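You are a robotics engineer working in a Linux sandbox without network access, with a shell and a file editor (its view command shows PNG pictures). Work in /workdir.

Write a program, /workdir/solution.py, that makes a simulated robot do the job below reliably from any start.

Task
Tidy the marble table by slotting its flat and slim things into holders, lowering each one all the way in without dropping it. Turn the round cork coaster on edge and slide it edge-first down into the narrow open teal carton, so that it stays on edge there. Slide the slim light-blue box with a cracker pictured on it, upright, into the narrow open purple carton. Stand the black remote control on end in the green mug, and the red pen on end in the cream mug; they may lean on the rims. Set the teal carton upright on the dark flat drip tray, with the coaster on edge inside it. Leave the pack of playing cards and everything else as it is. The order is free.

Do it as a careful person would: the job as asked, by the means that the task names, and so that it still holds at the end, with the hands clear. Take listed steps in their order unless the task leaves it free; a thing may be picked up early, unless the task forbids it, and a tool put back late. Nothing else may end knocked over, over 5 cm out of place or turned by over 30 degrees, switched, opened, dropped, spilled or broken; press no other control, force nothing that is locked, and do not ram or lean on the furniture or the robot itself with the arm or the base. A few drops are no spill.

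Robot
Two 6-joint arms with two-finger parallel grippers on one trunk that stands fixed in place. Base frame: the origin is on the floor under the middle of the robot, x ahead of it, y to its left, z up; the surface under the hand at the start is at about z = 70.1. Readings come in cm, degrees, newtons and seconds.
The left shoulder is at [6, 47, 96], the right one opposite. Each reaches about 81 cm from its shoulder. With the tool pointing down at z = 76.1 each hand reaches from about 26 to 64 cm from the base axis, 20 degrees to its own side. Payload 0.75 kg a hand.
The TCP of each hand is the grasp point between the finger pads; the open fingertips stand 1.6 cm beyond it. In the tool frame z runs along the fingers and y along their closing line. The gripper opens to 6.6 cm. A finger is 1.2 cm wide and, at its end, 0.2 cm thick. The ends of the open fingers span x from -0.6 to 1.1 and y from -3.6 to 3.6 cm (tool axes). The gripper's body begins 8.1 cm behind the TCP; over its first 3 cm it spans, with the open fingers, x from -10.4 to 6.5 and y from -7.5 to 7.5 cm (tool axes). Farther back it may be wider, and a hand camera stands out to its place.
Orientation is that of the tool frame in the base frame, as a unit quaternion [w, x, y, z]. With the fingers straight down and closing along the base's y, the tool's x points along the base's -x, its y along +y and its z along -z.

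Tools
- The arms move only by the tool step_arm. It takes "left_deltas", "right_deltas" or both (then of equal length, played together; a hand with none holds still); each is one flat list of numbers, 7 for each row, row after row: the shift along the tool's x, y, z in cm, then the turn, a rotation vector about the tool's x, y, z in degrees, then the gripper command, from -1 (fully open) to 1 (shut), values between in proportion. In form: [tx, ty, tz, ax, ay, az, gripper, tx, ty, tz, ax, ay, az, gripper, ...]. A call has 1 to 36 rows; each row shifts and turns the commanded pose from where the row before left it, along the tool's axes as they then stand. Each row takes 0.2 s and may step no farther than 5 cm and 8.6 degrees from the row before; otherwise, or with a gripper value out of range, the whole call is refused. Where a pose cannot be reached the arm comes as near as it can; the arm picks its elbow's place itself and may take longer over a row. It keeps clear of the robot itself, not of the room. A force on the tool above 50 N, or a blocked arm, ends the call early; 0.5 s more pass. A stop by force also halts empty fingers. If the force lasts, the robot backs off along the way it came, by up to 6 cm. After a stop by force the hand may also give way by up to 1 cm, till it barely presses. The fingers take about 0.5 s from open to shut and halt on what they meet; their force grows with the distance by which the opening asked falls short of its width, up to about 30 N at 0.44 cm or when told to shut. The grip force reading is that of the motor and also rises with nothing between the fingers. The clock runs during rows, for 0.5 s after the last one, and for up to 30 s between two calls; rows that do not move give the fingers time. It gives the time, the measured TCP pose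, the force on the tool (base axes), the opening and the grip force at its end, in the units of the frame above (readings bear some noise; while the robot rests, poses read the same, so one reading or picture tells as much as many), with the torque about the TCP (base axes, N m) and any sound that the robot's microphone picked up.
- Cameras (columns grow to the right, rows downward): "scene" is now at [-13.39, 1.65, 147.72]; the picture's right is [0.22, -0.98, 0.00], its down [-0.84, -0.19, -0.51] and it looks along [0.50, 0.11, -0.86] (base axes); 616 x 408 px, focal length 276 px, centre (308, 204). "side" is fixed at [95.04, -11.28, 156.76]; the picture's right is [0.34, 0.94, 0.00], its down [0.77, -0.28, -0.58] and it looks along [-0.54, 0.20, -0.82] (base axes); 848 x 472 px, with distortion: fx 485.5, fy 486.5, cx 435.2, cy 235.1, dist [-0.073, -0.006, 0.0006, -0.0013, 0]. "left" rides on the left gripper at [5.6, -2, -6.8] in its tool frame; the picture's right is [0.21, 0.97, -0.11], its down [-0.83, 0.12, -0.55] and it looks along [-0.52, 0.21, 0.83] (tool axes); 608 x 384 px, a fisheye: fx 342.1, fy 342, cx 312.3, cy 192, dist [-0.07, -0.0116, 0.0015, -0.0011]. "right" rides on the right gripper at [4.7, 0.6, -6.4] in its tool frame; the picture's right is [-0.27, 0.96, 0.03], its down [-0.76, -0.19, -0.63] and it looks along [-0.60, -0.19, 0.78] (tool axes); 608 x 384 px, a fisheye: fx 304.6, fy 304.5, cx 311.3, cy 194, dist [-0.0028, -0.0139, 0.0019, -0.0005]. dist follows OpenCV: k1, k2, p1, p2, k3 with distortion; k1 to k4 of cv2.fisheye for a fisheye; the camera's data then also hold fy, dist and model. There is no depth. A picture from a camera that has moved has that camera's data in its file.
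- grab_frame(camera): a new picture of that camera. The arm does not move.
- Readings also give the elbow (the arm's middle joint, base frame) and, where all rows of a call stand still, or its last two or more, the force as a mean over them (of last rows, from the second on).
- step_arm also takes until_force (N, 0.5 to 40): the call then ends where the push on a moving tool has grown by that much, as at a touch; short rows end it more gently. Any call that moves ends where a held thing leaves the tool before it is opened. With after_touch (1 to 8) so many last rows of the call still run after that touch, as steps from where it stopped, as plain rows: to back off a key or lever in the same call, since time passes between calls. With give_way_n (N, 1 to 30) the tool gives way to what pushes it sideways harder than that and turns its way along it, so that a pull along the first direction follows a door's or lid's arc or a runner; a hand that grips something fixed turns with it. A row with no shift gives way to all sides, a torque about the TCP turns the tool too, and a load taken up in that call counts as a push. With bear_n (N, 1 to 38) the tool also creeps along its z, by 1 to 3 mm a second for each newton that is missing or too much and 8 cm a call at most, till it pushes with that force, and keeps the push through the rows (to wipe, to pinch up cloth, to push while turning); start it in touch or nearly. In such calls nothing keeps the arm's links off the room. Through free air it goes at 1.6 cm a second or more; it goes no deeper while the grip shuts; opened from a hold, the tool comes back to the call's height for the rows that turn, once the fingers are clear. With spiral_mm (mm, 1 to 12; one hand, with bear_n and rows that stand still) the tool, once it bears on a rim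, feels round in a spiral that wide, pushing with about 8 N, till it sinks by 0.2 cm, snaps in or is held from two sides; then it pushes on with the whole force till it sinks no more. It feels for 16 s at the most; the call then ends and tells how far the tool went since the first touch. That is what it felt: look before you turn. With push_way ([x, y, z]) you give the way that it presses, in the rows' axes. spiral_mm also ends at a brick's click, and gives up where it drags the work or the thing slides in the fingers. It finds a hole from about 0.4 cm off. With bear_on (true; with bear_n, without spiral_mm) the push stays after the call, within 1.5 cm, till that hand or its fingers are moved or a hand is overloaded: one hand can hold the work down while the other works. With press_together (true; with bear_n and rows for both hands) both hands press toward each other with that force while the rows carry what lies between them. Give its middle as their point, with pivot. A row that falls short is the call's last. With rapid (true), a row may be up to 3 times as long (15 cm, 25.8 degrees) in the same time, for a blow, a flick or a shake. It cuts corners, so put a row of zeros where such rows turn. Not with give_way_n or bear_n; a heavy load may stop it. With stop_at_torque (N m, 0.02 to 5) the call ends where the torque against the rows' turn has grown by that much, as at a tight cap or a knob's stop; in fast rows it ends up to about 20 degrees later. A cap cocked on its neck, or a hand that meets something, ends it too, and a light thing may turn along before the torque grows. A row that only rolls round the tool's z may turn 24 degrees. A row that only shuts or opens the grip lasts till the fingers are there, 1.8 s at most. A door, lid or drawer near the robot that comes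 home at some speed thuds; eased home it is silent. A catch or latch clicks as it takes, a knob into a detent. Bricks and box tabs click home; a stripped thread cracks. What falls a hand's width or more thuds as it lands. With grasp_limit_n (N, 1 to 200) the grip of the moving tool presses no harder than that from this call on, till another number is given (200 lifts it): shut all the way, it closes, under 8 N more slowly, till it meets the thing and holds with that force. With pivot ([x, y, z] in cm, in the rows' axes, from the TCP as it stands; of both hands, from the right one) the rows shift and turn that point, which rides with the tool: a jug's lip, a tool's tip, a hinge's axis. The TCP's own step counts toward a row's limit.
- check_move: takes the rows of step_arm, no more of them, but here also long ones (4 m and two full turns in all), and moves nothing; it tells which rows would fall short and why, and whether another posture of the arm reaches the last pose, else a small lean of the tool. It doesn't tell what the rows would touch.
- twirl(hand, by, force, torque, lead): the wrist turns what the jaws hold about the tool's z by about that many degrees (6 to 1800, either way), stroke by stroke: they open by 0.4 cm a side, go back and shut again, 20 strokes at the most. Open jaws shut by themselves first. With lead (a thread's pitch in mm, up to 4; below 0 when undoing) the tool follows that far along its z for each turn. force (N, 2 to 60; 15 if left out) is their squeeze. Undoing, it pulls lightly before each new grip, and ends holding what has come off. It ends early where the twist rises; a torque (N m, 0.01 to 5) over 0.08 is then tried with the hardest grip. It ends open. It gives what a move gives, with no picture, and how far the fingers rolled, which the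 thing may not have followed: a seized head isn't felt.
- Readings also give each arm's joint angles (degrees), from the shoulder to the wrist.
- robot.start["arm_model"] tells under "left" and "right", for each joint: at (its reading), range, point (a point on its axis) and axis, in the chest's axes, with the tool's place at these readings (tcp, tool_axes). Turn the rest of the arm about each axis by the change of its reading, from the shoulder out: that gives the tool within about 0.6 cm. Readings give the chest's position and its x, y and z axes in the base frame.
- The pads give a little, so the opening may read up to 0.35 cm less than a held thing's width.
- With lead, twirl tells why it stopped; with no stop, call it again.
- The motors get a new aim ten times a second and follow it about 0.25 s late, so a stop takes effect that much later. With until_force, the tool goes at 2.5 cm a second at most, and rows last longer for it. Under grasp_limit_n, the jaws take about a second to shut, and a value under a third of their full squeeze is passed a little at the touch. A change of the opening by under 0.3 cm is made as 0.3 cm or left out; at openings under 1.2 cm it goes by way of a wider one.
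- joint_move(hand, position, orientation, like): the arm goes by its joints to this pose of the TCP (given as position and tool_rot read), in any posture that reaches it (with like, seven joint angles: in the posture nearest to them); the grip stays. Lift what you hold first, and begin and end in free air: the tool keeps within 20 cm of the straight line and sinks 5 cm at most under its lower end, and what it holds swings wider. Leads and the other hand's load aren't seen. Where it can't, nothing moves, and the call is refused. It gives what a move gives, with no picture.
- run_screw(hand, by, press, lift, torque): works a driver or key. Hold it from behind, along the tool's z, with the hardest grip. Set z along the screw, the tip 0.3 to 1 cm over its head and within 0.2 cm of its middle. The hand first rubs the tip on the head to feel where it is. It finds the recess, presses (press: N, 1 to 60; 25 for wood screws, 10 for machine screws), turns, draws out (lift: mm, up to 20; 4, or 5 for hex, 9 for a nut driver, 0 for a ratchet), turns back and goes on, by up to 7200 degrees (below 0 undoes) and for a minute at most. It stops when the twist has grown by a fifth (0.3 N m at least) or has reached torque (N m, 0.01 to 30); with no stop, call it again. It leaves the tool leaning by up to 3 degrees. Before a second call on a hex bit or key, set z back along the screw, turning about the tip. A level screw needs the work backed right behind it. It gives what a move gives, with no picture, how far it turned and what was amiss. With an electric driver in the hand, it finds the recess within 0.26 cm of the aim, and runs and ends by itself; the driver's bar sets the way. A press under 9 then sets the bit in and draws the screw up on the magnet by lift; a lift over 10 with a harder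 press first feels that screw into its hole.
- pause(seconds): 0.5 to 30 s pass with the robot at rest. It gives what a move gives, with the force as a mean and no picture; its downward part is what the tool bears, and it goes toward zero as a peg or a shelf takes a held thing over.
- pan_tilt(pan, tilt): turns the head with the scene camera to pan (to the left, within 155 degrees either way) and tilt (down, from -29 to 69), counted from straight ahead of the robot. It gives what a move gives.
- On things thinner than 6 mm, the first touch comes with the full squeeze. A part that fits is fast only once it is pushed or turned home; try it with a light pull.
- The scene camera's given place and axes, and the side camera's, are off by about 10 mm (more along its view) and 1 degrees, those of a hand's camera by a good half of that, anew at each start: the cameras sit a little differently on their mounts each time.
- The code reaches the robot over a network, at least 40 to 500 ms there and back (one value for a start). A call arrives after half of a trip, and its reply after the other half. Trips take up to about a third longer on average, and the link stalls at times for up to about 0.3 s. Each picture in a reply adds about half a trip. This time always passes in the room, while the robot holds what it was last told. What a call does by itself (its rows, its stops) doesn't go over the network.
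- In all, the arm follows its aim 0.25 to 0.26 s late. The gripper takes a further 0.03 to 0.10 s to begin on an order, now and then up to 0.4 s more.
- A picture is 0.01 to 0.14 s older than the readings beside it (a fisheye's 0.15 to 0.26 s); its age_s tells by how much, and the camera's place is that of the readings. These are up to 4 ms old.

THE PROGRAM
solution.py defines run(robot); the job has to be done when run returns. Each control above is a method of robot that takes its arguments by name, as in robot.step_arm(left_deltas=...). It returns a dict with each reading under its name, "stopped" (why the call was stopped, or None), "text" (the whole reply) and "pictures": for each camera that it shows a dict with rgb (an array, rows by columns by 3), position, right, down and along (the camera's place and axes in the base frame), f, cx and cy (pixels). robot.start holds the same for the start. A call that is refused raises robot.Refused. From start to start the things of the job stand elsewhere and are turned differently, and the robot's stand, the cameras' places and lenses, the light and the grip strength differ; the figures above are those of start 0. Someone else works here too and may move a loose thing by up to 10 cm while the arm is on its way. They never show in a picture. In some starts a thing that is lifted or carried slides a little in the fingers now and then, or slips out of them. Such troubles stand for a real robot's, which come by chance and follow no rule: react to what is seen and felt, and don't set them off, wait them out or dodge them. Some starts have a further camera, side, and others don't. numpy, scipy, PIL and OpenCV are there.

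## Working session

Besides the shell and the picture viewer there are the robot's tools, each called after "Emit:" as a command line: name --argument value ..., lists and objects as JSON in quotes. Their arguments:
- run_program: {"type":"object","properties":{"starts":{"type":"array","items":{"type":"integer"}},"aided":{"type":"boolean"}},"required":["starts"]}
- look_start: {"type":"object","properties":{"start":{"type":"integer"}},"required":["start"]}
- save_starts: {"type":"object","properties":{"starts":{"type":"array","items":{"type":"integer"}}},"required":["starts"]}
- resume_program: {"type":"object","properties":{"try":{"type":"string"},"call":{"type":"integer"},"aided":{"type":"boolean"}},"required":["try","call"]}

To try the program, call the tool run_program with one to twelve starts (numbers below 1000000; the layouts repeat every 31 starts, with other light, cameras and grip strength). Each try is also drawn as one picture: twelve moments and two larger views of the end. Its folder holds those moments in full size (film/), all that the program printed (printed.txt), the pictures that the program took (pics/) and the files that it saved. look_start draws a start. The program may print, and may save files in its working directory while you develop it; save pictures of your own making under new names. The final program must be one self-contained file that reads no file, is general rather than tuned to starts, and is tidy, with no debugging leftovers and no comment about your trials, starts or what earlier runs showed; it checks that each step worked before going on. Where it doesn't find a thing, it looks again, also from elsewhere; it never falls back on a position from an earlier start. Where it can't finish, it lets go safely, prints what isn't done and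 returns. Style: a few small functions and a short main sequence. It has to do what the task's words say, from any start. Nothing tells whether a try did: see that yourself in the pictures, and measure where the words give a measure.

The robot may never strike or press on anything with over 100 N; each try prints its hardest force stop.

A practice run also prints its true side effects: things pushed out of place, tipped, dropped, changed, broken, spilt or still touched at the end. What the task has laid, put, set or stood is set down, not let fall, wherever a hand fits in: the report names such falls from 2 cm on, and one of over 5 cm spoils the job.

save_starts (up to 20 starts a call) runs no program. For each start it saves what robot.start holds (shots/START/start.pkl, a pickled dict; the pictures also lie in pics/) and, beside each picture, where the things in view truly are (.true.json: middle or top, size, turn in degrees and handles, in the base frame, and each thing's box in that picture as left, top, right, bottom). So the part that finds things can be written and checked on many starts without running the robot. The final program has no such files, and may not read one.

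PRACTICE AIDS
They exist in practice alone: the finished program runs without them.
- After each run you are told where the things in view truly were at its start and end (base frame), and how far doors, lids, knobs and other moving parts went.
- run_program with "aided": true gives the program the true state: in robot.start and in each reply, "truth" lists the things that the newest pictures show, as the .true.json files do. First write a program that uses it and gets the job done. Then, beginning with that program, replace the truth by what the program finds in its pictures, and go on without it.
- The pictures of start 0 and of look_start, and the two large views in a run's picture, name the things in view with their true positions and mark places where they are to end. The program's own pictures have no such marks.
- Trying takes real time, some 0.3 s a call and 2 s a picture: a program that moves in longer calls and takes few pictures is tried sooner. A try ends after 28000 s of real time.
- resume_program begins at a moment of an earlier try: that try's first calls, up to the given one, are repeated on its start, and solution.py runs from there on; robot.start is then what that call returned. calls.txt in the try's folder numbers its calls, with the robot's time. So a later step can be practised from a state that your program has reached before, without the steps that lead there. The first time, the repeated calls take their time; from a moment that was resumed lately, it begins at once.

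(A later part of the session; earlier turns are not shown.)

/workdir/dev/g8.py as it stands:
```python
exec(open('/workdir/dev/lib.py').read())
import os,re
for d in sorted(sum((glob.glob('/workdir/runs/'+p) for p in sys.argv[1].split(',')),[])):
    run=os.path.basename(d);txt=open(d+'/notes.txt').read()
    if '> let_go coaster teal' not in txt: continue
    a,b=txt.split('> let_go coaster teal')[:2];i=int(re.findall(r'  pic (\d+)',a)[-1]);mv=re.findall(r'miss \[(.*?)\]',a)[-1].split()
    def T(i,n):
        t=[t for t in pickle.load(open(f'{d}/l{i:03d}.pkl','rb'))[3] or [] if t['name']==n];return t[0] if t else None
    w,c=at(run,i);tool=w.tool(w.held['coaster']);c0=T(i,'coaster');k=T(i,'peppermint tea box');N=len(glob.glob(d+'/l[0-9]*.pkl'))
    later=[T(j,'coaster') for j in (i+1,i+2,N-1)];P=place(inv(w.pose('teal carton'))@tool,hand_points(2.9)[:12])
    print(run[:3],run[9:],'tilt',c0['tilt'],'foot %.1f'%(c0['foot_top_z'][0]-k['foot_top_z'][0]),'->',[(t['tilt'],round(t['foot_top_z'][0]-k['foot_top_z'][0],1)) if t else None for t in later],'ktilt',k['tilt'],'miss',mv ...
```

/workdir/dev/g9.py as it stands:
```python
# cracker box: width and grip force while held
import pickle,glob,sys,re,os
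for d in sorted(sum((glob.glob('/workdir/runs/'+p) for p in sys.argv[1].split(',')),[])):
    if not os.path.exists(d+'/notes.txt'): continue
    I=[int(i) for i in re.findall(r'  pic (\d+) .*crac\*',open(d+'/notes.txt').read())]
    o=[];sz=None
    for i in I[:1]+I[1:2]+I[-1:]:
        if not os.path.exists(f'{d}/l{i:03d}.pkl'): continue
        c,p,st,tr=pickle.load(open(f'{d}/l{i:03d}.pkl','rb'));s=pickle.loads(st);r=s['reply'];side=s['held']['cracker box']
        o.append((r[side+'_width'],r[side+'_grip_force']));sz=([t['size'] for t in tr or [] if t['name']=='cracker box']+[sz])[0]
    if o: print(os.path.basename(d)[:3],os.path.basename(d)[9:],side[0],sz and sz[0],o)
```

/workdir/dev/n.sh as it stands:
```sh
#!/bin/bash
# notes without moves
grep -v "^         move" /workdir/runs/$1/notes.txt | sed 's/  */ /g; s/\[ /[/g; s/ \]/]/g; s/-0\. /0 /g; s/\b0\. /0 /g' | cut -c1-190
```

```bash
cd /workdir && export OMP_NUM_THREADS=1 && python3 dev/g8.py '035*' | head -30; python3 dev/g9.py '035*' | head -20; python3 dev/g7.py '035*' 0.45 | head -30; python3 dev/g10.py '035*' | head -30; wc -l src/*
```

```text
035 117 tilt 81 foot 1.1 -> [(81, -0.4), (81, -0.4), (81, -0.4)] ktilt 0 miss 0.25 toolz -0.79 low 9.3 th 0.6 yaw 54.0
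035 119 tilt 99 foot 0.8 -> [(104, -0.4), (104, -0.4), (104, -0.4)] ktilt 0 miss 0.08 toolz -0.90 low 8.4 th 0.6 yaw -47.0
035 122 tilt 101 foot -0.1 -> [(103, -1.5), (103, -1.5), (103, -1.5)] ktilt 0 miss -0.02 toolz -0.98 low 8.2 th 0.6 yaw 16.0
035 123 tilt 82 foot 0.3 -> [(76, -0.7), (76, -0.7), (76, -0.7)] ktilt 0 miss 0.01 toolz -0.88 low 9.2 th 0.6 yaw 29.0
035 124 tilt 81 foot 1.2 -> [(81, -0.4), (81, -0.4), (81, -0.4)] ktilt 0 miss 0.14 toolz -0.72 low 8.8 th 0.6 yaw -74.0
035 125 tilt 81 foot 1.0 -> [(77, -0.5), (77, -0.5), (77, -0.5)] ktilt 0 miss 0.1 toolz -0.93 low 9.7 th 0.6 yaw 58.0
035 126 tilt 98 foot 1.3 -> [(102, -0.5), (102, -0.5), (102, -0.5)] ktilt 0 miss -0.02 toolz -0.94 low 9.1 th 0.6 yaw -61.0
035 127 tilt 80 foot 1.0 -> [(80, -0.5), (80, -0.5), (80, -0.5)] ktilt 0 miss 0.06 toolz -0.79 low 9.3 th 0.6 yaw -50.0
035 128 tilt 80 foot 0.7 -> [(76, -0.5), (76, -0.5), (76, -0.5)] ktilt 0 miss 0.04 toolz -0.98 low 9.2 th 0.6 yaw 45.0
035 129 tilt 101 foot 1.3 -> [(102, -0.4), (102, -0.4), (102, -0.4)] ktilt 0 miss 0.09 toolz -0.97 low 9.3 th 0.6 yaw -62.0
035 130 tilt 80 foot 1.0 -> [(78, -0.5), (78, -0.5), (78, -0.5)] ktilt 0 miss -0.04 toolz -0.78 low 8.7 th 0.6 yaw 52.0
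035 86 tilt 79 foot 1.0 -> [(77, 0.0), (77, 0.0), (77, 0.0)] ktilt 0 miss 0.05 toolz -0.83 low 8.7 th 0.6 yaw 77.0
035 117 l 3.9 [(3.71, 3.6), (3.71, 3.0), (3.71, 2.8)]
035 119 r 3.8 [(3.7, 2.3), (3.7, 2.6), (3.69, 2.8)]
035 122 l 3.7 [(3.67, 2.4), (3.67, 2.5), (3.67, 2.8)]
035 123 l 4.0 [(3.8, 3.9), (3.8, 4.0), (3.8, 3.4)]
035 124 l 3.7 [(3.65, 3.9), (3.65, 3.9), (3.65, 3.0)]
035 125 l 4.0 [(3.89, 3.0), (3.89, 2.5), (3.89, 2.7)]
035 126 l 3.8 [(3.8, 3.9), (3.8, 3.4), (3.8, 3.9)]
035 127 l 3.8 [(3.33, 3.2), (3.33, 3.6), (3.33, 4.1)]
035 128 l 3.9 [(3.89, 3.6), (3.89, 4.3), (3.89, 3.5)]
035 129 l 3.9 [(3.82, 3.8), (3.82, 3.2), (3.82, 3.4)]
035 130 l 3.7 [(3.62, 2.7), (3.62, 2.7), (3.62, 3.3)]
035 86 l 3.9 [(3.78, 3.1), (3.78, 2.1), (3.76, 2.4)]
035_start125 77 - 78 pen [ 2.9 -4.7  0.   1.   0. ] | pick pen -> pick pen
035 117 r roll  -0 yaw   0 pitch -47 tip 0.13 miss 0.24 0.27 w 1.12 1.12 reach 58
035 119 r roll   0 yaw   0 pitch  12 tip -0.09 miss -0.01 0.01 w 0.87 0.86 reach 34
035 122 l roll   0 yaw  -1 pitch -24 tip 0.08 miss 0.27 0.25 w 0.82 0.82 reach 46
035 123 r roll  -0 yaw   0 pitch -24 tip 0.04 miss 0.22 0.19 w 1.12 1.12 reach 43
035 124 l roll  -0 yaw  -0 pitch  12 tip -0.00 miss 0.14 0.15 w 0.83 0.85 reach 38
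035 124 r roll   0 yaw   0 pitch -20 tip 0.66 miss 0.17 0.09 w 0.82 0.82 reach 58
035 125 r roll  -9 yaw  -0 pitch   0 tip 0.11 miss 0.37 0.36 w 1.78 1.13 reach 56
035 126 l roll  -0 yaw   0 pitch -24 tip -0.15 miss 0.05 0.07 w 1.12 1.09 reach 41
035 127 r roll  -0 yaw   0 pitch -24 tip 0.18 miss 0.37 0.33 w 0.88 0.88 reach 59
035 128 l roll  -1 yaw  -0 pitch  11 tip -0.07 miss 0.2 0.15 w 1.91 1.88 reach 22
035 128 l roll  17 yaw  19 pitch -23 tip -0.02 miss 0.22 0.25 w 0.86 0.82 reach 21
035 129 l roll   9 yaw   0 pitch -12 tip 0.07 miss 0.24 0.28 w 0.86 0.79 reach 23
035 130 l roll   9 yaw   0 pitch -12 tip 0.12 miss 0.36 0.36 w 0.86 0.84 reach 32
035 86 r roll   0 yaw   0 pitch -36 tip 0.29 miss 0.51 0.49 w 1.11 1.11 reach 58
  119 src/a_geometry.py
  155 src/b_shapes.py
  172 src/c_view.py
  485 src/d_world.py
  105 src/e_room.py
  203 src/f_arm.py
  232 src/g_plan.py
  356 src/h_jobs.py
 1827 total
```

```bash
cd /workdir && dev/n.sh 035_start128 | head -70; cat dev/g9.py; cat dev/g10.py
```

```text
 pic 0 s 3 gree teal crea remo pen tray NEW green mug [45.4 -7.8 75.1] NEW teal carton [38.8 36.5 74.] NEW cream mug [56.6 10.8 75.1] NEW remote [28.8 15.5 71.1] NEW pen [27. 42.8 70.8] NEW 
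 pic 1 l 3 coas gree purp teal remo pen tray NEW coaster [38.9 52.2 78.1] NEW purple carton [38.8 52.3 74.2]
 pic 2 r 3 gree crea 
> survey
 pic 3 l 23 coas purp teal crea remo pen tray 
 pic 4 l 28 gree purp teal crea pen tray 
 pic 5 l 34 gree teal crea tray 
 pic 6 l 38 gree teal crea remo 
 pic 7 l 45 coas gree purp teal crea pen tray 
 pic 8 r 58 gree remo pen 
 pic 9 r 64 gree teal remo pen 
 pic 10 r 68 gree teal crea remo pen tray 
 pic 11 r 74 coas gree crac purp teal crea remo pen tray NEW cracker box [42.5 62.9 77.1]
 pic 12 r 82 coas gree crac purp teal crea remo tray 
 pic 13 s 94 coas gree crac purp teal crea remo pen tray 
PLAN teal carton left 1.0 Plan False
> pick teal carton
 pic 14 l 103 gree teal pen tray 
 pic 15 l 107 gree teal pen tray 
confirm teal carton True [0 0 0 0 0 0.1] [0 0 3.9 -0.2 -0.1 0.2]
 pic 16 l 110 teal pen tray 
confirm teal carton True [0 0 0 0 0 0.] [0 0 0 0.2 -0.1 0.1]
 pic 17 l 115 teal pen tray 
confirm teal carton True [0 0 0 0 0 -0.] [0 0 -0.1 -0.3 0 -0.]
 pic 18 l 120 teal* pen tray T:[0.2 -2.8 2.8] err [0.1 0.1 0.2] tilt 0 z71.4
{'pen', 'teal carton', 'tray'}
 pic 19 l 125 teal* tray T:[0.2 -2.8 2.9] err [0 0.2 0.3] tilt 1 z84.3
> slot_in teal carton
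 pic 20 l 136 teal* tray T:[0.3 -2.9 2.7] err [0.2 0 0.1] tilt 24 z88.8
 pic 21 l 151 teal* pen T:[0.2 -2.9 2.7] err [0.1 0 0.1] tilt 0 z79.0
 pic 22 r 151 teal* crea remo tray T:[0.2 -2.9 2.7] err [-0.1 0 0.1] tilt 0 z79.0
confirm tray True [-0.2 0 0 0.7 0.1 -0.1] [0.3 0 7.5 0.5 0.1 0.5]
 pic 23 l 156 teal* pen T:[0.2 -3. 2.8] err [-0.1 -0.1 0.2] tilt 0 z75.5
 pic 24 r 156 teal* crea remo tray T:[0.2 -3. 2.7] err [-0.1 -0.2 0.1] tilt 0 z75.5
confirm tray True [0 0 0 0 0.4 0.] [0 -0.1 -0.1 0.1 0.4 -0.1]
 pic 25 l 163 teal* pen tray T:[0.2 -3. 2.7] err [-0.1 -0.2 0.2] tilt 0 z72.7
 pic 26 r 163 teal* crea remo tray T:[0.2 -3.1 2.7] err [-0.1 -0.2 0.1] tilt 0 z72.7
confirm tray True [0 0 0 -0.3 -0.2 -0.] [0.1 -0.1 1.1 0.1 0 -0.1]
> let_go teal carton
 pic 27 r 172 teal crea remo tray 
PLAN coaster left 0.3 Plan False
> pick coaster
 pic 28 l 191 coas crac purp 
 pic 29 l 196 coas crac 
confirm coaster True [0 -0.1 0 0 0 -0.] [0.2 -4. 1.4 -0.6 0.1 0.3]
 pic 30 l 198 coas crac purp 
confirm coaster True [0 0 0 -0.1 -0.1 0.] [0.1 -0.1 0.1 0.1 0 0.1]
 pic 31 l 202 coas crac purp 
confirm coaster True [0 0 0 0 0 -0.] [0.1 -0.1 0.1 -0.3 0.1 0.2]
 pic 32 l 205 coas* crac purp T:[-0.7 0.1 4.8] err [-0.3 0 0.1] tilt 16 z78.4
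{'cracker box', 'purple carton', 'coaster'}
 pic 33 l 210 coas* crac purp tray T:[-0.6 0 4.8] err [-0.1 0 0.1] tilt 16 z89.3
> slot_in coaster
 pic 34 l 217 coas* purp teal tray T:[-0.3 -0.5 4.9] err [0.1 -0.5 0.2] tilt 115 z90.2
 pic 35 l 233 coas* teal tray T:[-0.4 0.4 4.9] err [0 0.4 0.1] tilt 80 z83.4
 pic 36 r 233 coas* gree purp teal crea remo tray T:[-0.3 0.4 4.9] err [0.1 0.4 0.1] tilt 80 z83.4
confirm teal carton True [-0.1 0 -0.1 -0.2 0.8 -0.4] [-1. -2.1 11.8 -0.1 0.7 -0.6]
 pic 37 l 239 coas* teal tray T:[-0.4 0.4 4.9] err [0.1 0.5 0.1] tilt 79 z80.1
 pic 38 r 239 coas* gree purp teal crea remo tray T:[-0.3 0.5 4.9] err [0.1 0.5 0.1] tilt 79 z80.1
confirm teal carton True [-0.1 0 0 0.1 0.1 0.] [0 -0.1 0.2 0.4 0 0.1]
 pic 39 l 244 coas* teal tray T:[-0.3 0.4 4.9] err [0.1 0.4 0.1] tilt 80 z76.9
 pic 40 r 244 coas* gree purp teal crea remo tray T:[-0.3 0.4 4.9] err [0.1 0.4 0.2] tilt 80 z76.9
confirm teal carton True [0 0 0.1 0 -0.2 0.1] [-0.4 -1.1 5.6 0.3 0 -0.1]
 pic 41 l 249 coas* teal tray T:[-0.2 0.4 4.9] err [0.2 0.4 0.2] tilt 80 z72.4
 pic 42 r 249 coas* gree purp teal crea remo tray T:[-0.3 0.4 4.9] err [0.1 0.4 0.1] tilt 80 z72.4
confirm teal carton True [0 0.1 -0.1 1.6 -0.2 -0.6] [-0.1 -0.1 1.2 1.8 -0.4 -0.7]
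> let_go coaster teal carton
 pic 43 r 259 gree purp teal crea remo tray 
 pic 44 s 259 gree crac purp teal crea remo pen tray 
 pic 45 l 264 coas gree crac purp teal crea pen tray 
# cracker box: width and grip force while held
import pickle,glob,sys,re,os
for d in sorted(sum((glob.glob('/workdir/runs/'+p) for p in sys.argv[1].split(',')),[])):
    if not os.path.exists(d+'/notes.txt'): continue
    I=[int(i) for i in re.findall(r'  pic (\d+) .*crac\*',open(d+'/notes.txt').read())]
    o=[];sz=None
    for i in I[:1]+I[1:2]+I[-1:]:
        if not os.path.exists(f'{d}/l{i:03d}.pkl'): continue
        c,p,st,tr=pickle.load(open(f'{d}/l{i:03d}.pkl','rb'));s=pickle.loads(st);r=s['reply'];side=s['held']['cracker box']
        o.append((r[side+'_width'],r[side+'_grip_force']));sz=([t['size'] for t in tr or [] if t['name']=='cracker box']+[sz])[0]
    if o: print(os.path.basename(d)[:3],os.path.basename(d)[9:],side[0],sz and sz[0],o)
# pen grasps: roll, misses, outcome
exec(open('/workdir/dev/lib.py').read())
import os,re
N=sys.argv[2] if len(sys.argv)>2 else 'pen'
for d in sorted(sum((glob.glob('/workdir/runs/'+p) for p in sys.argv[1].split(',')),[])):
    if not os.path.exists(d+'/notes.txt'): continue
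    run=os.path.basename(d);txt=open(d+'/notes.txt').read()
    for part in txt.split('> pick '+N)[1:]:
        part=re.split(r'\n[>!]',part)[0]
        k=part.rfind('confirm '+N)
        if k<0: continue
        a,b=part[:k],part[k:];i=int(re.findall(r'  pic (\d+) [lr]',a)[-1]);m0=re.findall(r'miss \[(.*?)\] w (\S+)',a)[-1];m1=re.findall(r'miss \[(.*?)\] w (\S+)',b)
        if not m1 or not os.path.exists(f'{d}/l{i:03d}.pkl'): continue
        try: w,c=at(run,i)
        except Exception: continue
        T=w.tool(c);op=JOBS[N].opening;P=place(T,hand_points(op)[:4]);rel=place(inv(T),w.middle(N))[0];yaw=np.degrees(np.arcsin((inv(w.pose(N))@T)[0,1]))
        print(run[:3],run[9:],c[0],'roll %3.0f yaw %3.0f pitch %3.0f tip %.2f'%(np.degrees(np.arcsin(T[2,1])),yaw,np.degrees(np.arcsin(T[2,0])),P[:,2].min()-w.table()),'miss',m0[0].split()[2],m1[0][0].split()[2],'w',m1[0][1],m1[-1][1],'reach %.0f'%norm(T[:2,3]-SHOULDER[c][:2]))
```

```bash
cd /workdir && cat src/h_jobs.py
```

```text
# ---------------------------------------------------------------- the job

HOVER = 4.5
ROUNDS, ATTEMPTS = 2, 8


def take_turn(arms, side):
    """The arm on this side, with the other one out of its way."""
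    for arm in arms.values():
        if arm.side != side:
            arm.park()
    return arms[side]


def survey(world, arms, margin):
    """Look over the table with each hand's camera, to a margin beyond the things known so far."""
    ys = [world.middle(name)[Y] for name in world.known] or [-40, 40]
    points = lattice([22, 68], [min(ys) - margin, max(ys) + margin], [world.table()] * 2, 5)
    weights = np.ones(len(points))
    for side in arms:
        arm = take_turn(arms, side)
        for _ in range(5):
            closeness = weights / (1 + (norm(points - SHOULDER[side], axis=1) / 60)**6)
            near = facing(side, closeness @ points / closeness.sum())
            weights *= 1 - 0.6 * arm.aim_at(points, near, 30, lambda eyes: weights)
            world.look(side)
    arm.park()
    world.look("scene")


def first_look(world):
    world.reply = world.robot.pan_tilt(pan=world.reply["head pan, tilt"][0], tilt=52)
    for camera in ("scene", *SHOULDER):
        world.look(camera)


def find(world, arms, name):
    """Look farther and farther afield for a thing whose place is not known."""
    if world.missing(name):
        world.look("scene")
    for margin in (10, 25, 40):
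        if world.missing(name):
            survey(world, arms, margin)
            world.vain_searches[name] += 1
    world.vain_searches.clear()
    if world.missing(name):
        raise DeadEnd(f"the {name} is nowhere to be seen")


def points_round(world, names, count):
    """Points that take in these things with a margin."""
    points = np.vstack([place(world.body(name), SHAPES[name].points) for name in names])
    return (points + 0.3 * (points - points.mean(0)))[::len(points) // count]


def inspect(world, arm, name, tool):
    """Look at a thing from near a tool pose, then from elsewhere, until it is seen."""
    whole = world.inside.get(name, name)
    points, room = points_round(world, [whole], 40), Room(world, whole, name)
    near, above = world.joints(arm.side, tool), facing(arm.side, world.middle(name))
    near = near if joint_room(near) > 0 else above
    for posture, freedom in ((near, 10), (near, 25), (above, 25)):
        arm.aim_at(points, posture, freedom, lambda eyes: 0.2 + room.in_sight(points, eyes))
        if name in world.look(arm.side):
            return
        world.look("scene")
    world.lose(name, world.pose(name))
    raise Setback(f"the {name} is not where it was")


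def confirm(world, arm, name, target):
    """Look that a thing has stayed where it was; gives whether it was seen, and how far the tool
    is from target()."""
    before = target()
    seen = world.look(arm.side)
    if world.held:
        seen |= world.look(OTHER[arm.side])
    if not seen >= {name, *world.held}:
        seen |= world.look("scene")
    change = step_between(before, target())
    miss = step_between(world.tool(arm.side), target())
    NOTE("confirm", name, name in seen, change.round(1), miss.round(1))
    if name in world.lost or norm(change[:3]) > 2 or norm(change[3:]) > 10:
        raise Setback(f"the {name} or the load has shifted")
    return name in seen, norm(miss[:3]) + 0.05 * norm(miss[3:])


def home_in(world, arm, name, target):
    """Take the tool to target(), which is reckoned anew after each look at the named thing.
    The first time that it does not show from there, it is looked for from elsewhere."""
    arm.slide(target())
    for _ in range(3):
        arm.settle()
        seen, miss = confirm(world, arm, name, target)
        if not seen and name not in world.doubted:
            world.doubted.add(name)
            raise Setback(f"the {name} does not show where it should")
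        arm.slide(target())
        if miss < 0.7:
            break
    world.doubted.discard(name)
    arm.settle()


def raised(tool, opening, height):
    """A pose this much higher, and far enough out for the hand to pass the platform."""
    return shift(overhang(place(tool, hand_points(opening))), 0, height) @ tool


def reach_for(world, arm, name, approach, opening):
    """Bring the fingers down to a thing, to the pose approach in its axes."""
    def target():
        return world.pose(name) @ approach

    def hover():
        if name == "coaster":
            return target() @ shift(z=-BACK_OFF)
        return raised(target(), opening, HOVER)

    planned, arm.opening = target(), opening
    inspect(world, arm, name, raised(planned, opening, LIFT))
    change = step_between(planned, target())
    if norm(change[:3]) > 1 or norm(change[3:]) > 8:
        raise Setback(f"the {name} has been moved")
    above = raised(target(), opening, LIFT)
    arm.travel(world.joints(arm.side, above))
    arm.way_out = [hover(), shift(z=4) @ hover(), above]
    arm.slide(arm.way_out[1])
    confirm(world, arm, name, hover)
    home_in(world, arm, name, hover)
    arm.slide(target(), pace=0.6, free=False)
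    if confirm(world, arm, name, target)[1] > 1.3:
        world.missed[name].append(approach)
        raise Setback(f"the fingers did not get to the {name}")


def check_grip(world, arm, name):
    """Make sure that a thing is still between the fingers."""
    if name in world.held and arm.width() < 0.5 * JOBS[name].width:
        resting = arm.taken_from[0]
        world.lose(name, shift(*(world.pose(name) - resting)[:2, 3]) @ resting)
    if name not in world.held:
        raise Setback(f"the {name} slipped out of the fingers")


def pick(world, arm, name, plan):
    """Grasp a thing and lift it. The coaster is raised as the fingers level it, and a hand that
    leans sideways sinks as its lower finger closes."""
    job = JOBS[name]
    reach_for(world, arm, name, plan.approach, job.opening)
    tool = world.tool(arm.side, q=arm.wanted)
    upright = abs(tool[Z, Y])
    rise = (5.8 * np.tan(np.arccos(upright)) if name == "coaster"
            else -upright * (job.opening - job.width) / 2)
    with suppress(Setback):
        if name == "cracker box":
            arm.touch_softly(job.width * world.size(name))
        arm.opening = 0.0
        arm.slide(shift(z=rise) @ tool, pace=0.5, free=False, grasp_limit_n=job.force)
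    arm.grip(0.0)
    if not 0.5 * job.width < arm.width() < 1.1 * job.width + 0.7:
        arm.slide(tool, pace=0.5, free=False)
        arm.grip(job.opening)
        world.missed[name].append(plan.approach)
        raise Setback(f"the fingers missed the {name}")
    x, _, z = (inv(world.tool(arm.side)) @ world.pose(name) @ plan.hold)[:3, 3]
    short = np.eye(4) if name == "coaster" else shift(x, 0, z)
    arm.taken_from = world.pose(name), tool, rise
    world.put(name, world.tool(arm.side) @ short @ inv(plan.hold), IN_GRIP, arm.side)
    NOTE(world.look(arm.side))
    out = overhang(np.r_[place(world.body(name), SHAPES[name].corners), place(tool, hand_points(job.width))])
    arm.way_out = [shift(out, 0, height) @ tool for height in (rise + 1, LIFT)]
    arm.withdraw()
    check_grip(world, arm, name)
    world.look(arm.side)


def push(world, arm, name, plan):
    """Slide a thing over the table with the shut fingers, and look where it has got to."""
    reach_for(world, arm, name, plan.approach, 0.0)
    end = world.pose(name) @ plan.end
    arm.way_out = [raised(end, 0.0, LIFT)]
    arm.slide(end, pace=0.4, free=False)
    world.put(name, plan.outcome, UNPLACED)
    arm.withdraw()
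    inspect(world, arm, name, world.tool(arm.side))


def present_hold(world, name):
    return inv(world.pose(name)) @ world.tool(world.held[name])


def let_go(world, arm, name, pose, holder=None, sink=0.0):
    """Open the fingers round a thing, sinking meanwhile, so that it comes to rest in this pose;
    then take the hand clear and see that the thing stays."""
    check_grip(world, arm, name)
    tool = shift(z=-sink) @ world.tool(arm.side, q=arm.wanted)
    world.put(name, pose, IN_HOLDER, holder)
    back = tool @ shift(z=-BACK_OFF)
    arm.way_out = [back, shift(z=min(JOBS[name].depth, 6)) @ back]
    arm.opening = JOBS[name].opening if sink else min(arm.width() + 2.4, OPEN)
    arm.slide(tool, pace=0.5, free=False)
    arm.unwedge()
    arm.withdraw()
    if name not in world.look(OTHER[arm.side]) and name not in world.look("scene"):
        inspect(world, arm, name, shift(z=LIFT) @ tool)


def set_down(world, arm, name, pose, tool, sink=0.0):
    """Leave a held thing in a pose outside the holders; tool is the pose of the opened hand."""
    arm.travel(world.joints(arm.side, shift(z=LIFT) @ tool))
    arm.way_out = [shift(z=LIFT) @ tool]
    arm.slide(shift(z=sink + 2.5) @ tool)
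    arm.settle()
    with suppress(Setback):
        arm.slide(shift(z=sink) @ tool, pace=0.4, free=False)
    let_go(world, arm, name, pose, sink=sink)


def put_back(world, arms):
    """Return whatever is held to where it was taken from."""
    for name, side in 3 * list(world.held.items()):
        if name in world.held:
            with suppress(Setback):
                set_down(world, take_turn(arms, side), name, *arms[side].taken_from)


def best_seat(world, name):
    """The pose in its holder's axes in which the held thing is best set."""
    room = Room(world, name)
    goals, cost = goals_for(world, room, name)
    cost += setting_cost(room, name, world.held[name], goals @ present_hold(world, name))
    if np.isinf(cost.min()):
        raise BadHold(f"the {name} cannot be put in as it is held")
    return inv(world.pose(HOLDER[name])) @ goals[cost.argmin()]


def slot_in(world, arms, name):
    """Lower a held thing all the way into its holder, with the other hand watching, and let go."""
    arm = take_turn(arms, world.held[name])
    holder, depth = HOLDER[name], JOBS[name].depth

    def seated(height=0.0):
        return shift(z=height) @ world.pose(holder) @ seat @ present_hold(world, name)

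    seat = best_seat(world, name)
    inspect(world, arm, holder, seated(depth + 5))
    seat = best_seat(world, name)
    arm.travel(world.joints(arm.side, seated(depth + 5)))
    arm.way_out = [seated(depth + 5)]
    check_grip(world, arm, name)
    arms[OTHER[arm.side]].watch(points_round(world, [name, holder], 24))
    confirm(world, arm, holder, seated)
    if norm(step_between(arm.way_out[0], seated(depth + 5)) / [2, 2, 2, 8, 8, 8]) > 1:
        raise Setback(f"the {name} or the {holder} has shifted")
    home_in(world, arm, holder, lambda: seated(depth + 1.5))
    arm.way_out = [seated(depth + 1.5), seated(depth + 5)]
    for height in sorted({max(depth - 1.7, 1.2), 1.2}, reverse=True):
        arm.slide(seated(height), pace=0.6, free=False)
        confirm(world, arm, holder, seated)
        sinking = world.tool(arm.side)[Z, 3] - seated()[Z, 3]
        if sinking > height + 1.3:
            raise BadHold(f"the {name} caught on the {holder}")
    arm.slide(shift(z=-sinking) @ world.tool(arm.side), pace=0.3, free=False)
    let_go(world, arm, name, world.pose(name), None if holder == "tray" else holder)


def is_covered(world, holder):
    """Whether the coaster may still be lying on top of this holder."""
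    if holder != "purple carton":
        return False
    return "coaster" not in world.known or norm(world.middle("coaster") - world.middle(holder)) < 8


def advance(world, arms, name):
    """Make one move that brings a thing into its holder, or to where that can be done."""
    if set(world.held) - {name}:
        raise DeadEnd("a hand is not free")
    for needed in [name, HOLDER[name]] + ["purple carton"] * (name == "coaster"):
        find(world, arms, needed)
    if is_covered(world, HOLDER[name]):
        raise DeadEnd(f"the coaster still covers the {HOLDER[name]}")
    if name not in world.held:
        plan = make_plan(world, name)
        NOTE("PLAN", name, plan.side, round(plan.cost, 1), type(plan).__name__, getattr(plan, 'goal', None) is not None)
        if np.isinf(plan.cost):
            raise DeadEnd(f"there is no room to take the {name}")
        arm = take_turn(arms, plan.side)
        if isinstance(plan, Push):
            return push(world, arm, name, plan)
        pick(world, arm, name, plan)
        if plan.goal is not None:
            return set_down(world, arm, name, plan.goal, plan.goal @ present_hold(world, name))
    return slot_in(world, arms, name)


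def is_done(world, name):
    """Whether a thing was last seen within the tray's rim, or with its foot deep in its holder."""
    holder = HOLDER[name]
    if world.missing(name) or holder not in world.known or name in world.held:
        return False
    corners = place(inv(world.pose(holder)) @ world.body(name), SHAPES[name].corners)
    if holder == "tray":
        return (np.abs(corners[:, :2]) < [11.8, 7.8]).all()
    x, y, z = corners[corners[:, Z].argmin()]
    return z < 5.5 and SHAPES[holder].gap(np.array([x, y, 4])) < (name in world.inside)


def back_away(world, arms):
    """Take the hands out of tight places, and see what they still hold."""
    for arm in arms.values():
        with suppress(Setback):
            arm.withdraw()
    for name, side in list(world.held.items()):
        with suppress(Setback):
            check_grip(world, arms[side], name)


def stow(world, arms, name):
    """Bring a thing into its holder, beginning afresh after each setback; the hands end empty."""
    for _ in range(ATTEMPTS):
        if is_done(world, name):
            break
        try:
            advance(world, arms, name)
        except Setback as setback:
            print(f"Setback: {setback}.")
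            back_away(world, arms)
            if isinstance(setback, BadHold):
                put_back(world, arms)
            if isinstance(setback, DeadEnd):
                break
    put_back(world, arms)


def finish(world, arms):
    """Take the hands clear and tell what is left undone."""
    for arm in arms.values():
        with suppress(Setback):
            arm.park()
    world.look("scene")
    for name in JOBS:
        if not is_done(world, name):
            print(f"Not done: putting the {name} in its place, the {HOLDER[name]}.")


def run(robot):
    world = World(robot)
    arms = {side: Arm(world, side) for side in SHOULDER}
    first_look(world)
    with suppress(Setback):
        survey(world, arms, 15)
    for _ in range(ROUNDS):
        for name in JOBS:
            stow(world, arms, name)
    finish(world, arms)
```

```bash
cd /workdir && cat src/f_arm.py
```

```text
# ---------------------------------------------------------------- moving an arm

OPEN = 6.6
RANDOM = np.random.default_rng(0)
MIRROR = {"left": np.ones(6), "right": np.array([-1, 1, 1, -1, 1, -1])}
PARKED = np.array([50, -14, 100, 0, 90, 0])
LOOKING_DOWN = np.array([0, 10, 80, 0, 90, 0])


def facing(side, point):
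    """A raised posture with the hand over the table, turned toward a point."""
    x, y = (point - SHOULDER[side])[:2]
    return LOOKING_DOWN + [np.degrees(np.arctan2(y, x)), 0, 0, 0, 0, 0]


class Setback(Exception):
    """A step did not work out."""


class BadHold(Setback):
    """A setback that calls for putting the thing down and taking it anew."""


class DeadEnd(Setback):
    """A setback that trying again at once would not mend."""


class Arm:
    """Takes an arm to wanted joint readings, allowing for the friction and sag of its joints."""

    def __init__(self, world, side):
        self.world, self.side, self.opening = world, side, OPEN
        self.way_out, self.taken_from = [], None
        self.extra_lag, self.forward = np.zeros((2, 6)), np.ones(6, bool)
        self.take_bearings()

    def take_bearings(self):
        """Command the pose that the arm has, so that the rows to come start from a known one."""
        robot, reply, side = self.world.robot, self.world.reply, self.side
        self.aim, self.wanted = read_pose(reply, side), self.joints()
        with suppress(robot.Refused):
            self.world.reply = robot.joint_move(
                hand=side, position=list(reply[f"{side}_position"]),
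                orientation=list(reply[f"{side}_tool_rot"]), like=list(reply[f"{side}_joint angles"]))

    def joints(self):
        return read_joints(self.world.reply, self.side)

    def width(self):
        return self.world.reply[f"{self.side}_width"]

    def lag(self, q):
        """By how much each joint will read more than it is told, going the way it last went."""
        load = np.sin(np.radians(q[1] + 11.3)) + 0.65 * np.sin(np.radians(q[1] + q[2]))
        usual = np.array([[0.15, 0.3 + 1.2 * load, 0.55, 0.25, 0.25, 0.25],
                          [-0.15, -0.55, -0.35, -0.25, -0.25, -0.25]])
        return np.choose(self.forward, usual + self.extra_lag)

    def rows_to(self, pose):
        """Rows of step_arm that take the commanded pose to this one."""
        step, rows = step_between(self.aim, pose), []
        count, start = int(max(norm(step[:3]) / 4.8, norm(step[3:]) / 8.3)) + 1, self.aim
        for part in np.arange(1, count + 1) / count:
            before, self.aim = self.aim, start @ nudge(part * step)
            rows.append(step_between(before, self.aim))
        return rows

    def send(self, rows, **options):
        grip = 1 - 2 * self.opening / OPEN
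        for first in range(0, len(rows), 36):
            deltas = [float(number) for row in rows[first:first + 36] for number in (*row, grip)]
            reply = self.world.robot.step_arm(**{f"{self.side}_deltas": deltas}, **options)
            self.world.reply = reply
            if reply["stopped"] or "out of reach" in reply["text"]:
                self.take_bearings()
                raise Setback(f"the {self.side} arm stopped: {reply['stopped'] or 'out of reach'}")

    def follow(self, path, free=True, **options):
        """Go through these postures; where the arm ends up free, learn from how far it is off."""
        rows = []
        for q in path:
            self.forward = np.where(np.abs(q - self.wanted) > 0.03, q > self.wanted, self.forward)
            self.wanted = q
            rows += self.rows_to(tool_pose(self.side, q - self.lag(q)))
        self.send(rows + [np.zeros(6)], **options)
        miss = self.joints() - self.wanted
        if free:
            self.extra_lag[self.forward.astype(int), range(6)] += miss
            self.extra_lag = np.clip(self.extra_lag, -2, 2)

    def settle(self, tolerance=0.15):
        """Correct the joints that came to rest off the mark."""
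        wanted = self.wanted
        for _ in range(3):
            self.wanted = q = self.joints()
            miss = step_between(tool_pose(self.side, q), tool_pose(self.side, wanted))
            if norm(miss[:3]) + 0.05 * norm(miss[3:]) < tolerance:
                break
            self.follow([np.where(np.abs(wanted - q) > [0.08, 0.08, 0.1, 0.2, 0.2, 0.4], wanted, q)])
        self.wanted = self.joints()

    def slide(self, *poses, pace=1.2, **options):
        """Take the tool in straight lines through these true poses, by pace cm a row."""
        start, path = self.world.tool(self.side, q=self.wanted), []
        for pose in poses:
            step = step_between(start, pose)
            count = int(max(norm(step[:3]), norm(step[3:]) / 2.5) / pace) + 1
            path += [start @ nudge(part * step) for part in np.arange(1, count + 1) / count]
            start = pose
        path = self.world.joints(self.side, np.array(path))
        if joint_room(path).min() < -4:
            raise Setback(f"the {self.side} arm cannot reach there")
        self.follow(path, **options)

    def travel(self, goal):
        """Go to a posture by the joints, raised on the way as far as is needed to clear all."""
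        if joint_room(goal) < -4:
            raise Setback(f"the {self.side} arm cannot reach there")
        start, room = self.wanted, Room(self.world)
        routes = []
        for rise in (0, 3, 6, 10, 15, 20, 30, 40):
            up = np.array([0, -rise, 0, 0, 0, 0])
            stops = np.array([start, start + up, goal + up, goal])
            stops[1:3] = np.maximum(stops[1:3], JOINT_MIN)
            path = np.vstack([np.linspace(a, b, int(norm((b - a) / [3, 3, 4, 6, 6, 7])) + 2)[1:]
                              for a, b in zip(stops, stops[1:]) if np.any(a != b)] or [goal])
            gaps = room.clearance(self.side, np.vstack([start, path]))
            tools = tool_pose(self.side, np.vstack([start, path]))[:, :3, 3]
            needed = np.minimum(gaps[0] - 0.3 + 0.15 * norm(tools - tools[0], axis=1),
                                gaps[-1] - 0.3 + 0.15 * norm(tools - tools[-1], axis=1))
            routes.append((np.max(np.minimum(needed, 3.5) - gaps), path))
            if routes[-1][0] <= 0:
                break
        self.follow(min(routes, key=lambda route: route[0])[1])

    def view_quality(self, lenses, points):
        """How well each point would show from each pose of the hand's camera."""
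        world, side, view = self.world, self.side, self.world.views[self.side]
        row, column, inside = view.pixels(place(inv(lenses), points))
        own = grey_erosion(world.cover(view, world.hand_parts(side) + world.load(side)), 5)
        sight = lenses[:, None, :3, 3] - points
        return (inside * np.isinf(own[row // 2, column // 2]) * ramp(unit(sight)[..., Z], 0.55, 9, 0.4)
                * np.minimum(1, 36 / norm(sight, axis=-1))**2)

    def aim_at(self, points, near, freedom, weigh=lambda eyes: 1):
        """Go to the posture, within some degrees of freedom from near, in which the camera has the
        best view of the points; gives how well each of them is in view.

        weigh tells what each point counts for from each place of the camera."""
        world, side = self.world, self.side
        offsets = RANDOM.normal(size=(3000, 6)) * np.linspace(0, 1, 3000)[:, None]**0.5
        q = near + freedom * offsets * [0.8, 0.5, 0.6, 0.8, 0.8, 2]
        lenses = world.tool(side, q=q) @ world.lens(side)
        quality, room = self.view_quality(lenses, points), Room(world).clearance(side, q)
        worth = (quality * weigh(lenses[:, :3, 3])).sum(1)
        cost = (strain(q) + squeeze(room, np.clip(room[0] - 0.1, 0.5, 2.5), 5)
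                + norm(offsets, axis=1) / 4)
        cost[lenses[:, Z, 3] < min(lenses[0, Z, 3] - 1, world.table() + 28)] = np.inf
        best = np.argmin(cost - 8 * worth / worth[np.isfinite(cost)].max(initial=1e-6))
        if np.isfinite(cost[best]):
            self.travel(q[best])
        return quality[best]

    def watch(self, points):
        """Aim at points round the other hand from the side of its fingers, past its arm."""
        world, other = self.world, OTHER[self.side]

        def weigh(eyes):
            sights = unit(eyes - points[:, None])
            hits = [[shape.hit(place(inv(pose), point)[0], rays @ pose[:3, :3])
                     for point, rays in zip(points, sights)] for shape, pose in world.arm_parts(other)]
            return (np.isinf(hits).all(0) * (0.3 + np.abs(sights @ world.tool(other)[:3, Y]))).T

        self.aim_at(points, facing(self.side, points.mean(0)), 36, weigh)

    def withdraw(self):
        """Leave a tight place by the poses that were noted for it."""
        poses, self.way_out = self.way_out, []
        poses = [pose for pose in poses if joint_room(self.world.joints(self.side, pose)) > -3]
        if poses:
            self.slide(*poses, pace=0.8)

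    def park(self):
        if norm(self.wanted - PARKED * MIRROR[self.side]) > 5:
            self.travel(PARKED * MIRROR[self.side])

    def grip(self, opening):
        self.opening = opening
        self.send([np.zeros(6)] * 2)

    def touch_softly(self, width):
        """Close the fingers on a fragile thing slowly and from near by, so as not to strike it."""
        self.grip(width + 0.65)
        self.opening = 0.0
        self.send([np.zeros(6)] * 8, grasp_limit_n=1)

    def unwedge(self):
        """If the opening fingers have met something, ease them off it."""
        self.grip(self.opening)
        if self.width() < self.opening - 0.25:
            self.grip(max(self.width() - 0.8, 0.5 * self.width()))
```

```bash
cd /workdir && grep -n -A32 "PLAN pen" runs/035_start128/notes.txt | cut -c1-220 | head -50; echo; grep -n -A14 "PLAN pen" runs/035_start125/notes.txt | cut -c1-220 | head -24
```

```text
232:PLAN pen left 2.3 Plan False
233-         move r 47 to [-50. -14. 100.   0.  90.   0.] miss [-0.22 -0.09  0.26] w 6.6
234-> pick pen
235-         move l 32 to [  4.  -8. 142. -16.  50. -47.] miss [-0.07  0.03  0.05] w 3.56
236-  pic 79 l 451 crac purp teal pen tray  
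237-         move l 2 to [  7.  -8. 143. -12.  49. -54.] miss [-0.07 -0.07 -0.34] w 3.56
238-         move l 4 to [  7.   1. 146. -15.  38. -50.] miss [-0.09  0.08 -0.02] w 3.56
239-  pic 80 l 455 pen tray  
240-confirm pen True [-0.  -0.   0.  -0.  -0.   0.2] [-0.8 -0.2  3.9 -0.   0.3 -0.3]
241-         move l 4 to [  7.  10. 147. -19.  28. -44.] miss [ 0.08 -0.06  0.03] w 3.56
242-  pic 81 l 458 pen  
243-confirm pen True [-0.  0.  0. -0. -0.  0.] [-0.   0.1  0.  -0.  -0.4 -0.2]
244-         move l 1 to [  7.  10. 147. -19.  28. -44.] miss [-0.08  0.08 -0.04] w 3.56
245-         move l 8 to [  7.  22. 146. -29.  18. -33.] miss [1.21 0.01 0.2 ] w 3.6
246-  pic 82 l 462 pen  
247-confirm pen True [-0.  -0.  -0.  -0.1  0.   0.3] [ 0.4  1.1  0.2 -1.3  0.6  0.1]
248-         move l 1 to [  7.  22. 146. -29.  18. -33.] miss [0.46 0.31 0.15] w 1.91
249-         move l 1 to [  7.  22. 146. -29.  18. -33.] miss [0.46 0.31 0.15] w 1.88
250-! SETBACK pick the fingers missed the pen
251-         move l 18 to [  7.  -8. 143. -12.  49. -54.] miss [0.67 0.12 0.46] w 3.6
252:PLAN pen left 2.4 Plan False
253-> pick pen
254-         move l 20 to [ -30.    1.  128.   12.   65. -145.] miss [-0.   -0.12  0.17] w 3.6
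255-  pic 83 l 482 crac purp pen  
256-         move l 4 to [ -34.    4.  132.   14.   69. -127.] miss [-0.15  0.15  0.  ] w 3.6
257-         move l 4 to [ -34.   12.  133.   15.   60. -129.] miss [-0.04 -0.02 -0.09] w 3.6
258-  pic 84 l 486 pen  
259-confirm pen True [-0.  -0.  -0.   0.1 -0.   0.2] [ 1.6 -1.1  3.4 -0.2  0.1  0.2]
260-         move l 4 to [ -34.   20.  134.   16.   52. -131.] miss [-0.13 -0.03 -0.06] w 3.6
261-         move l 1 to [ -34.   20.  134.   16.   52. -131.] miss [ 0.15 -0.26  0.16] w 3.6
262-         move l 1 to [ -34.   20.  134.   16.   52. -131.] miss [ 0.04 -0.07  0.08] w 3.6
263-         move l 1 to [ -34.   20.  134.   16.   52. -131.] miss [ 0.08 -0.04 -0.1 ] w 3.6
264-  pic 85 l 492 pen  
265-confirm pen True [ 0.  -0.  -0.   0.1 -0.1  0.2] [-0.   0.1 -0.1 -0.2 -0.2  0.4]
266-         move l 1 to [ -34.   20.  134.   16.   52. -131.] miss [ 0.1  -0.04  0.11] w 3.6
267-         move l 1 to [ -34.   20.  134.   16.   52. -131.] miss [0.1  0.01 0.01] w 3.6
268-         move l 8 to [ -35.   29.  133.   18.   44. -134.] miss [-0.1   0.09  0.22] w 3.5
269-  pic 86 l 497 pen  
270-confirm pen True [-0.  -0.  -0.  -0.   0.  -0.1] [ 0.1 -0.2  0.1  0.2  0.6 -0.1]
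271-         move l 1 to [ -35.   30.  133.   18.   43. -134.] miss [ 0.19 -0.01  0.25] w 0.86
272-  pic 87 l 500 purp pen*   T:[-3.1 -0.2  3.2] err [-0.1 -0.2  0.4] tilt 39 z70.9
273-{'pen', 'purple carton'}
274-         move l 18 to [ -34.    4.  132.   14.   69. -126.] miss [ 0.1   0.16 -0.  ] w 0.82
275-  pic 88 l 505 crac purp pen*   T:[-3.1 -0.2  3.3] err [-0.1 -0.2  0.3] tilt 39 z84.0
276-> slot_in pen
277-         move l 30 to [-30.  31.  88. -79.  57. -98.] miss [-0.71 -0.01 -0.27] w 0.82
278-  pic 89 l 514 gree crea remo pen*   T:[-2.9  0.1  3.1] err [0.3 0.  0.1] tilt 67 z86.6
279-         move l 44 to [-54.  34.  81.  81.  54.  73.] miss [-0.05 -0.42  0.13] w 0.82
280-         move r 39 to [  50.    2.   77.  -14.   58. -117.] miss [ 0.04 -0.28  0.57] w 6.6
281-  pic 90 l 535 coas teal pen* tray   T:[-2.8  0.2  3.3] err [0.3 0.2 0.3] tilt 89 z86.2

228:PLAN pen right 0.6 Plan False
229-         move l 42 to [ 50. -14. 100.   0.  90.   0.] miss [-0.05 -0.06  0.1 ] w 6.29
230-> pick pen
231-         move r 45 to [ 58.  46.  57.  26.  74. -49.] miss [-0.38 -0.01 -0.07] w 3.6
232-  pic 76 r 439 pen tray  
233-         move r 5 to [ 62.  51.  53.  23.  68. -75.] miss [-0.02 -0.02 -0.09] w 3.6
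234-         move r 4 to [ 62.  54.  55.  24.  63. -78.] miss [-0.54 -0.5  -0.83] w 3.6
235-  pic 77 r 444 purp pen  
236-confirm pen True [-0.  0.  0.  0.  0.  0.] [ 1.1 -0.8  2.9  1.5 -0.2 -0.8]
237-         move r 4 to [ 62.  58.  56.  25.  59. -80.] miss [ 0.05 -0.04  0.12] w 3.6
238-         move r 1 to [ 62.  58.  56.  25.  59. -79.] miss [ 0.01  0.13 -0.02] w 3.6
239-  pic 78 r 447   
240-  pic 79 s 447 gree crac purp teal crea tray  
241-confirm pen False [ 0.  0.  0. -0.  0. -0.] [ 0.1  0.  -0.  -0.  -0.1 -0.1]
242-! SETBACK pick the pen does not show where it should
--
244:PLAN pen right 0.6 Plan False
245-> pick pen
246-         move r 5 to [ 59.  49.  56.  26.  74. -48.] miss [-0.13  0.16  0.1 ] w 3.6
247-  pic 80 r 455 pen tray   NEW pen [ 2.8 -4.7 -0. ]
248-! SETBACK pick the pen has been moved
249:PLAN pen right 1.7 Plan False
250-> pick pen
251-         move r 7 to [ 66.  45.  62.  -5.  70. -64.] miss [0.09 0.18 0.07] w 3.6
```

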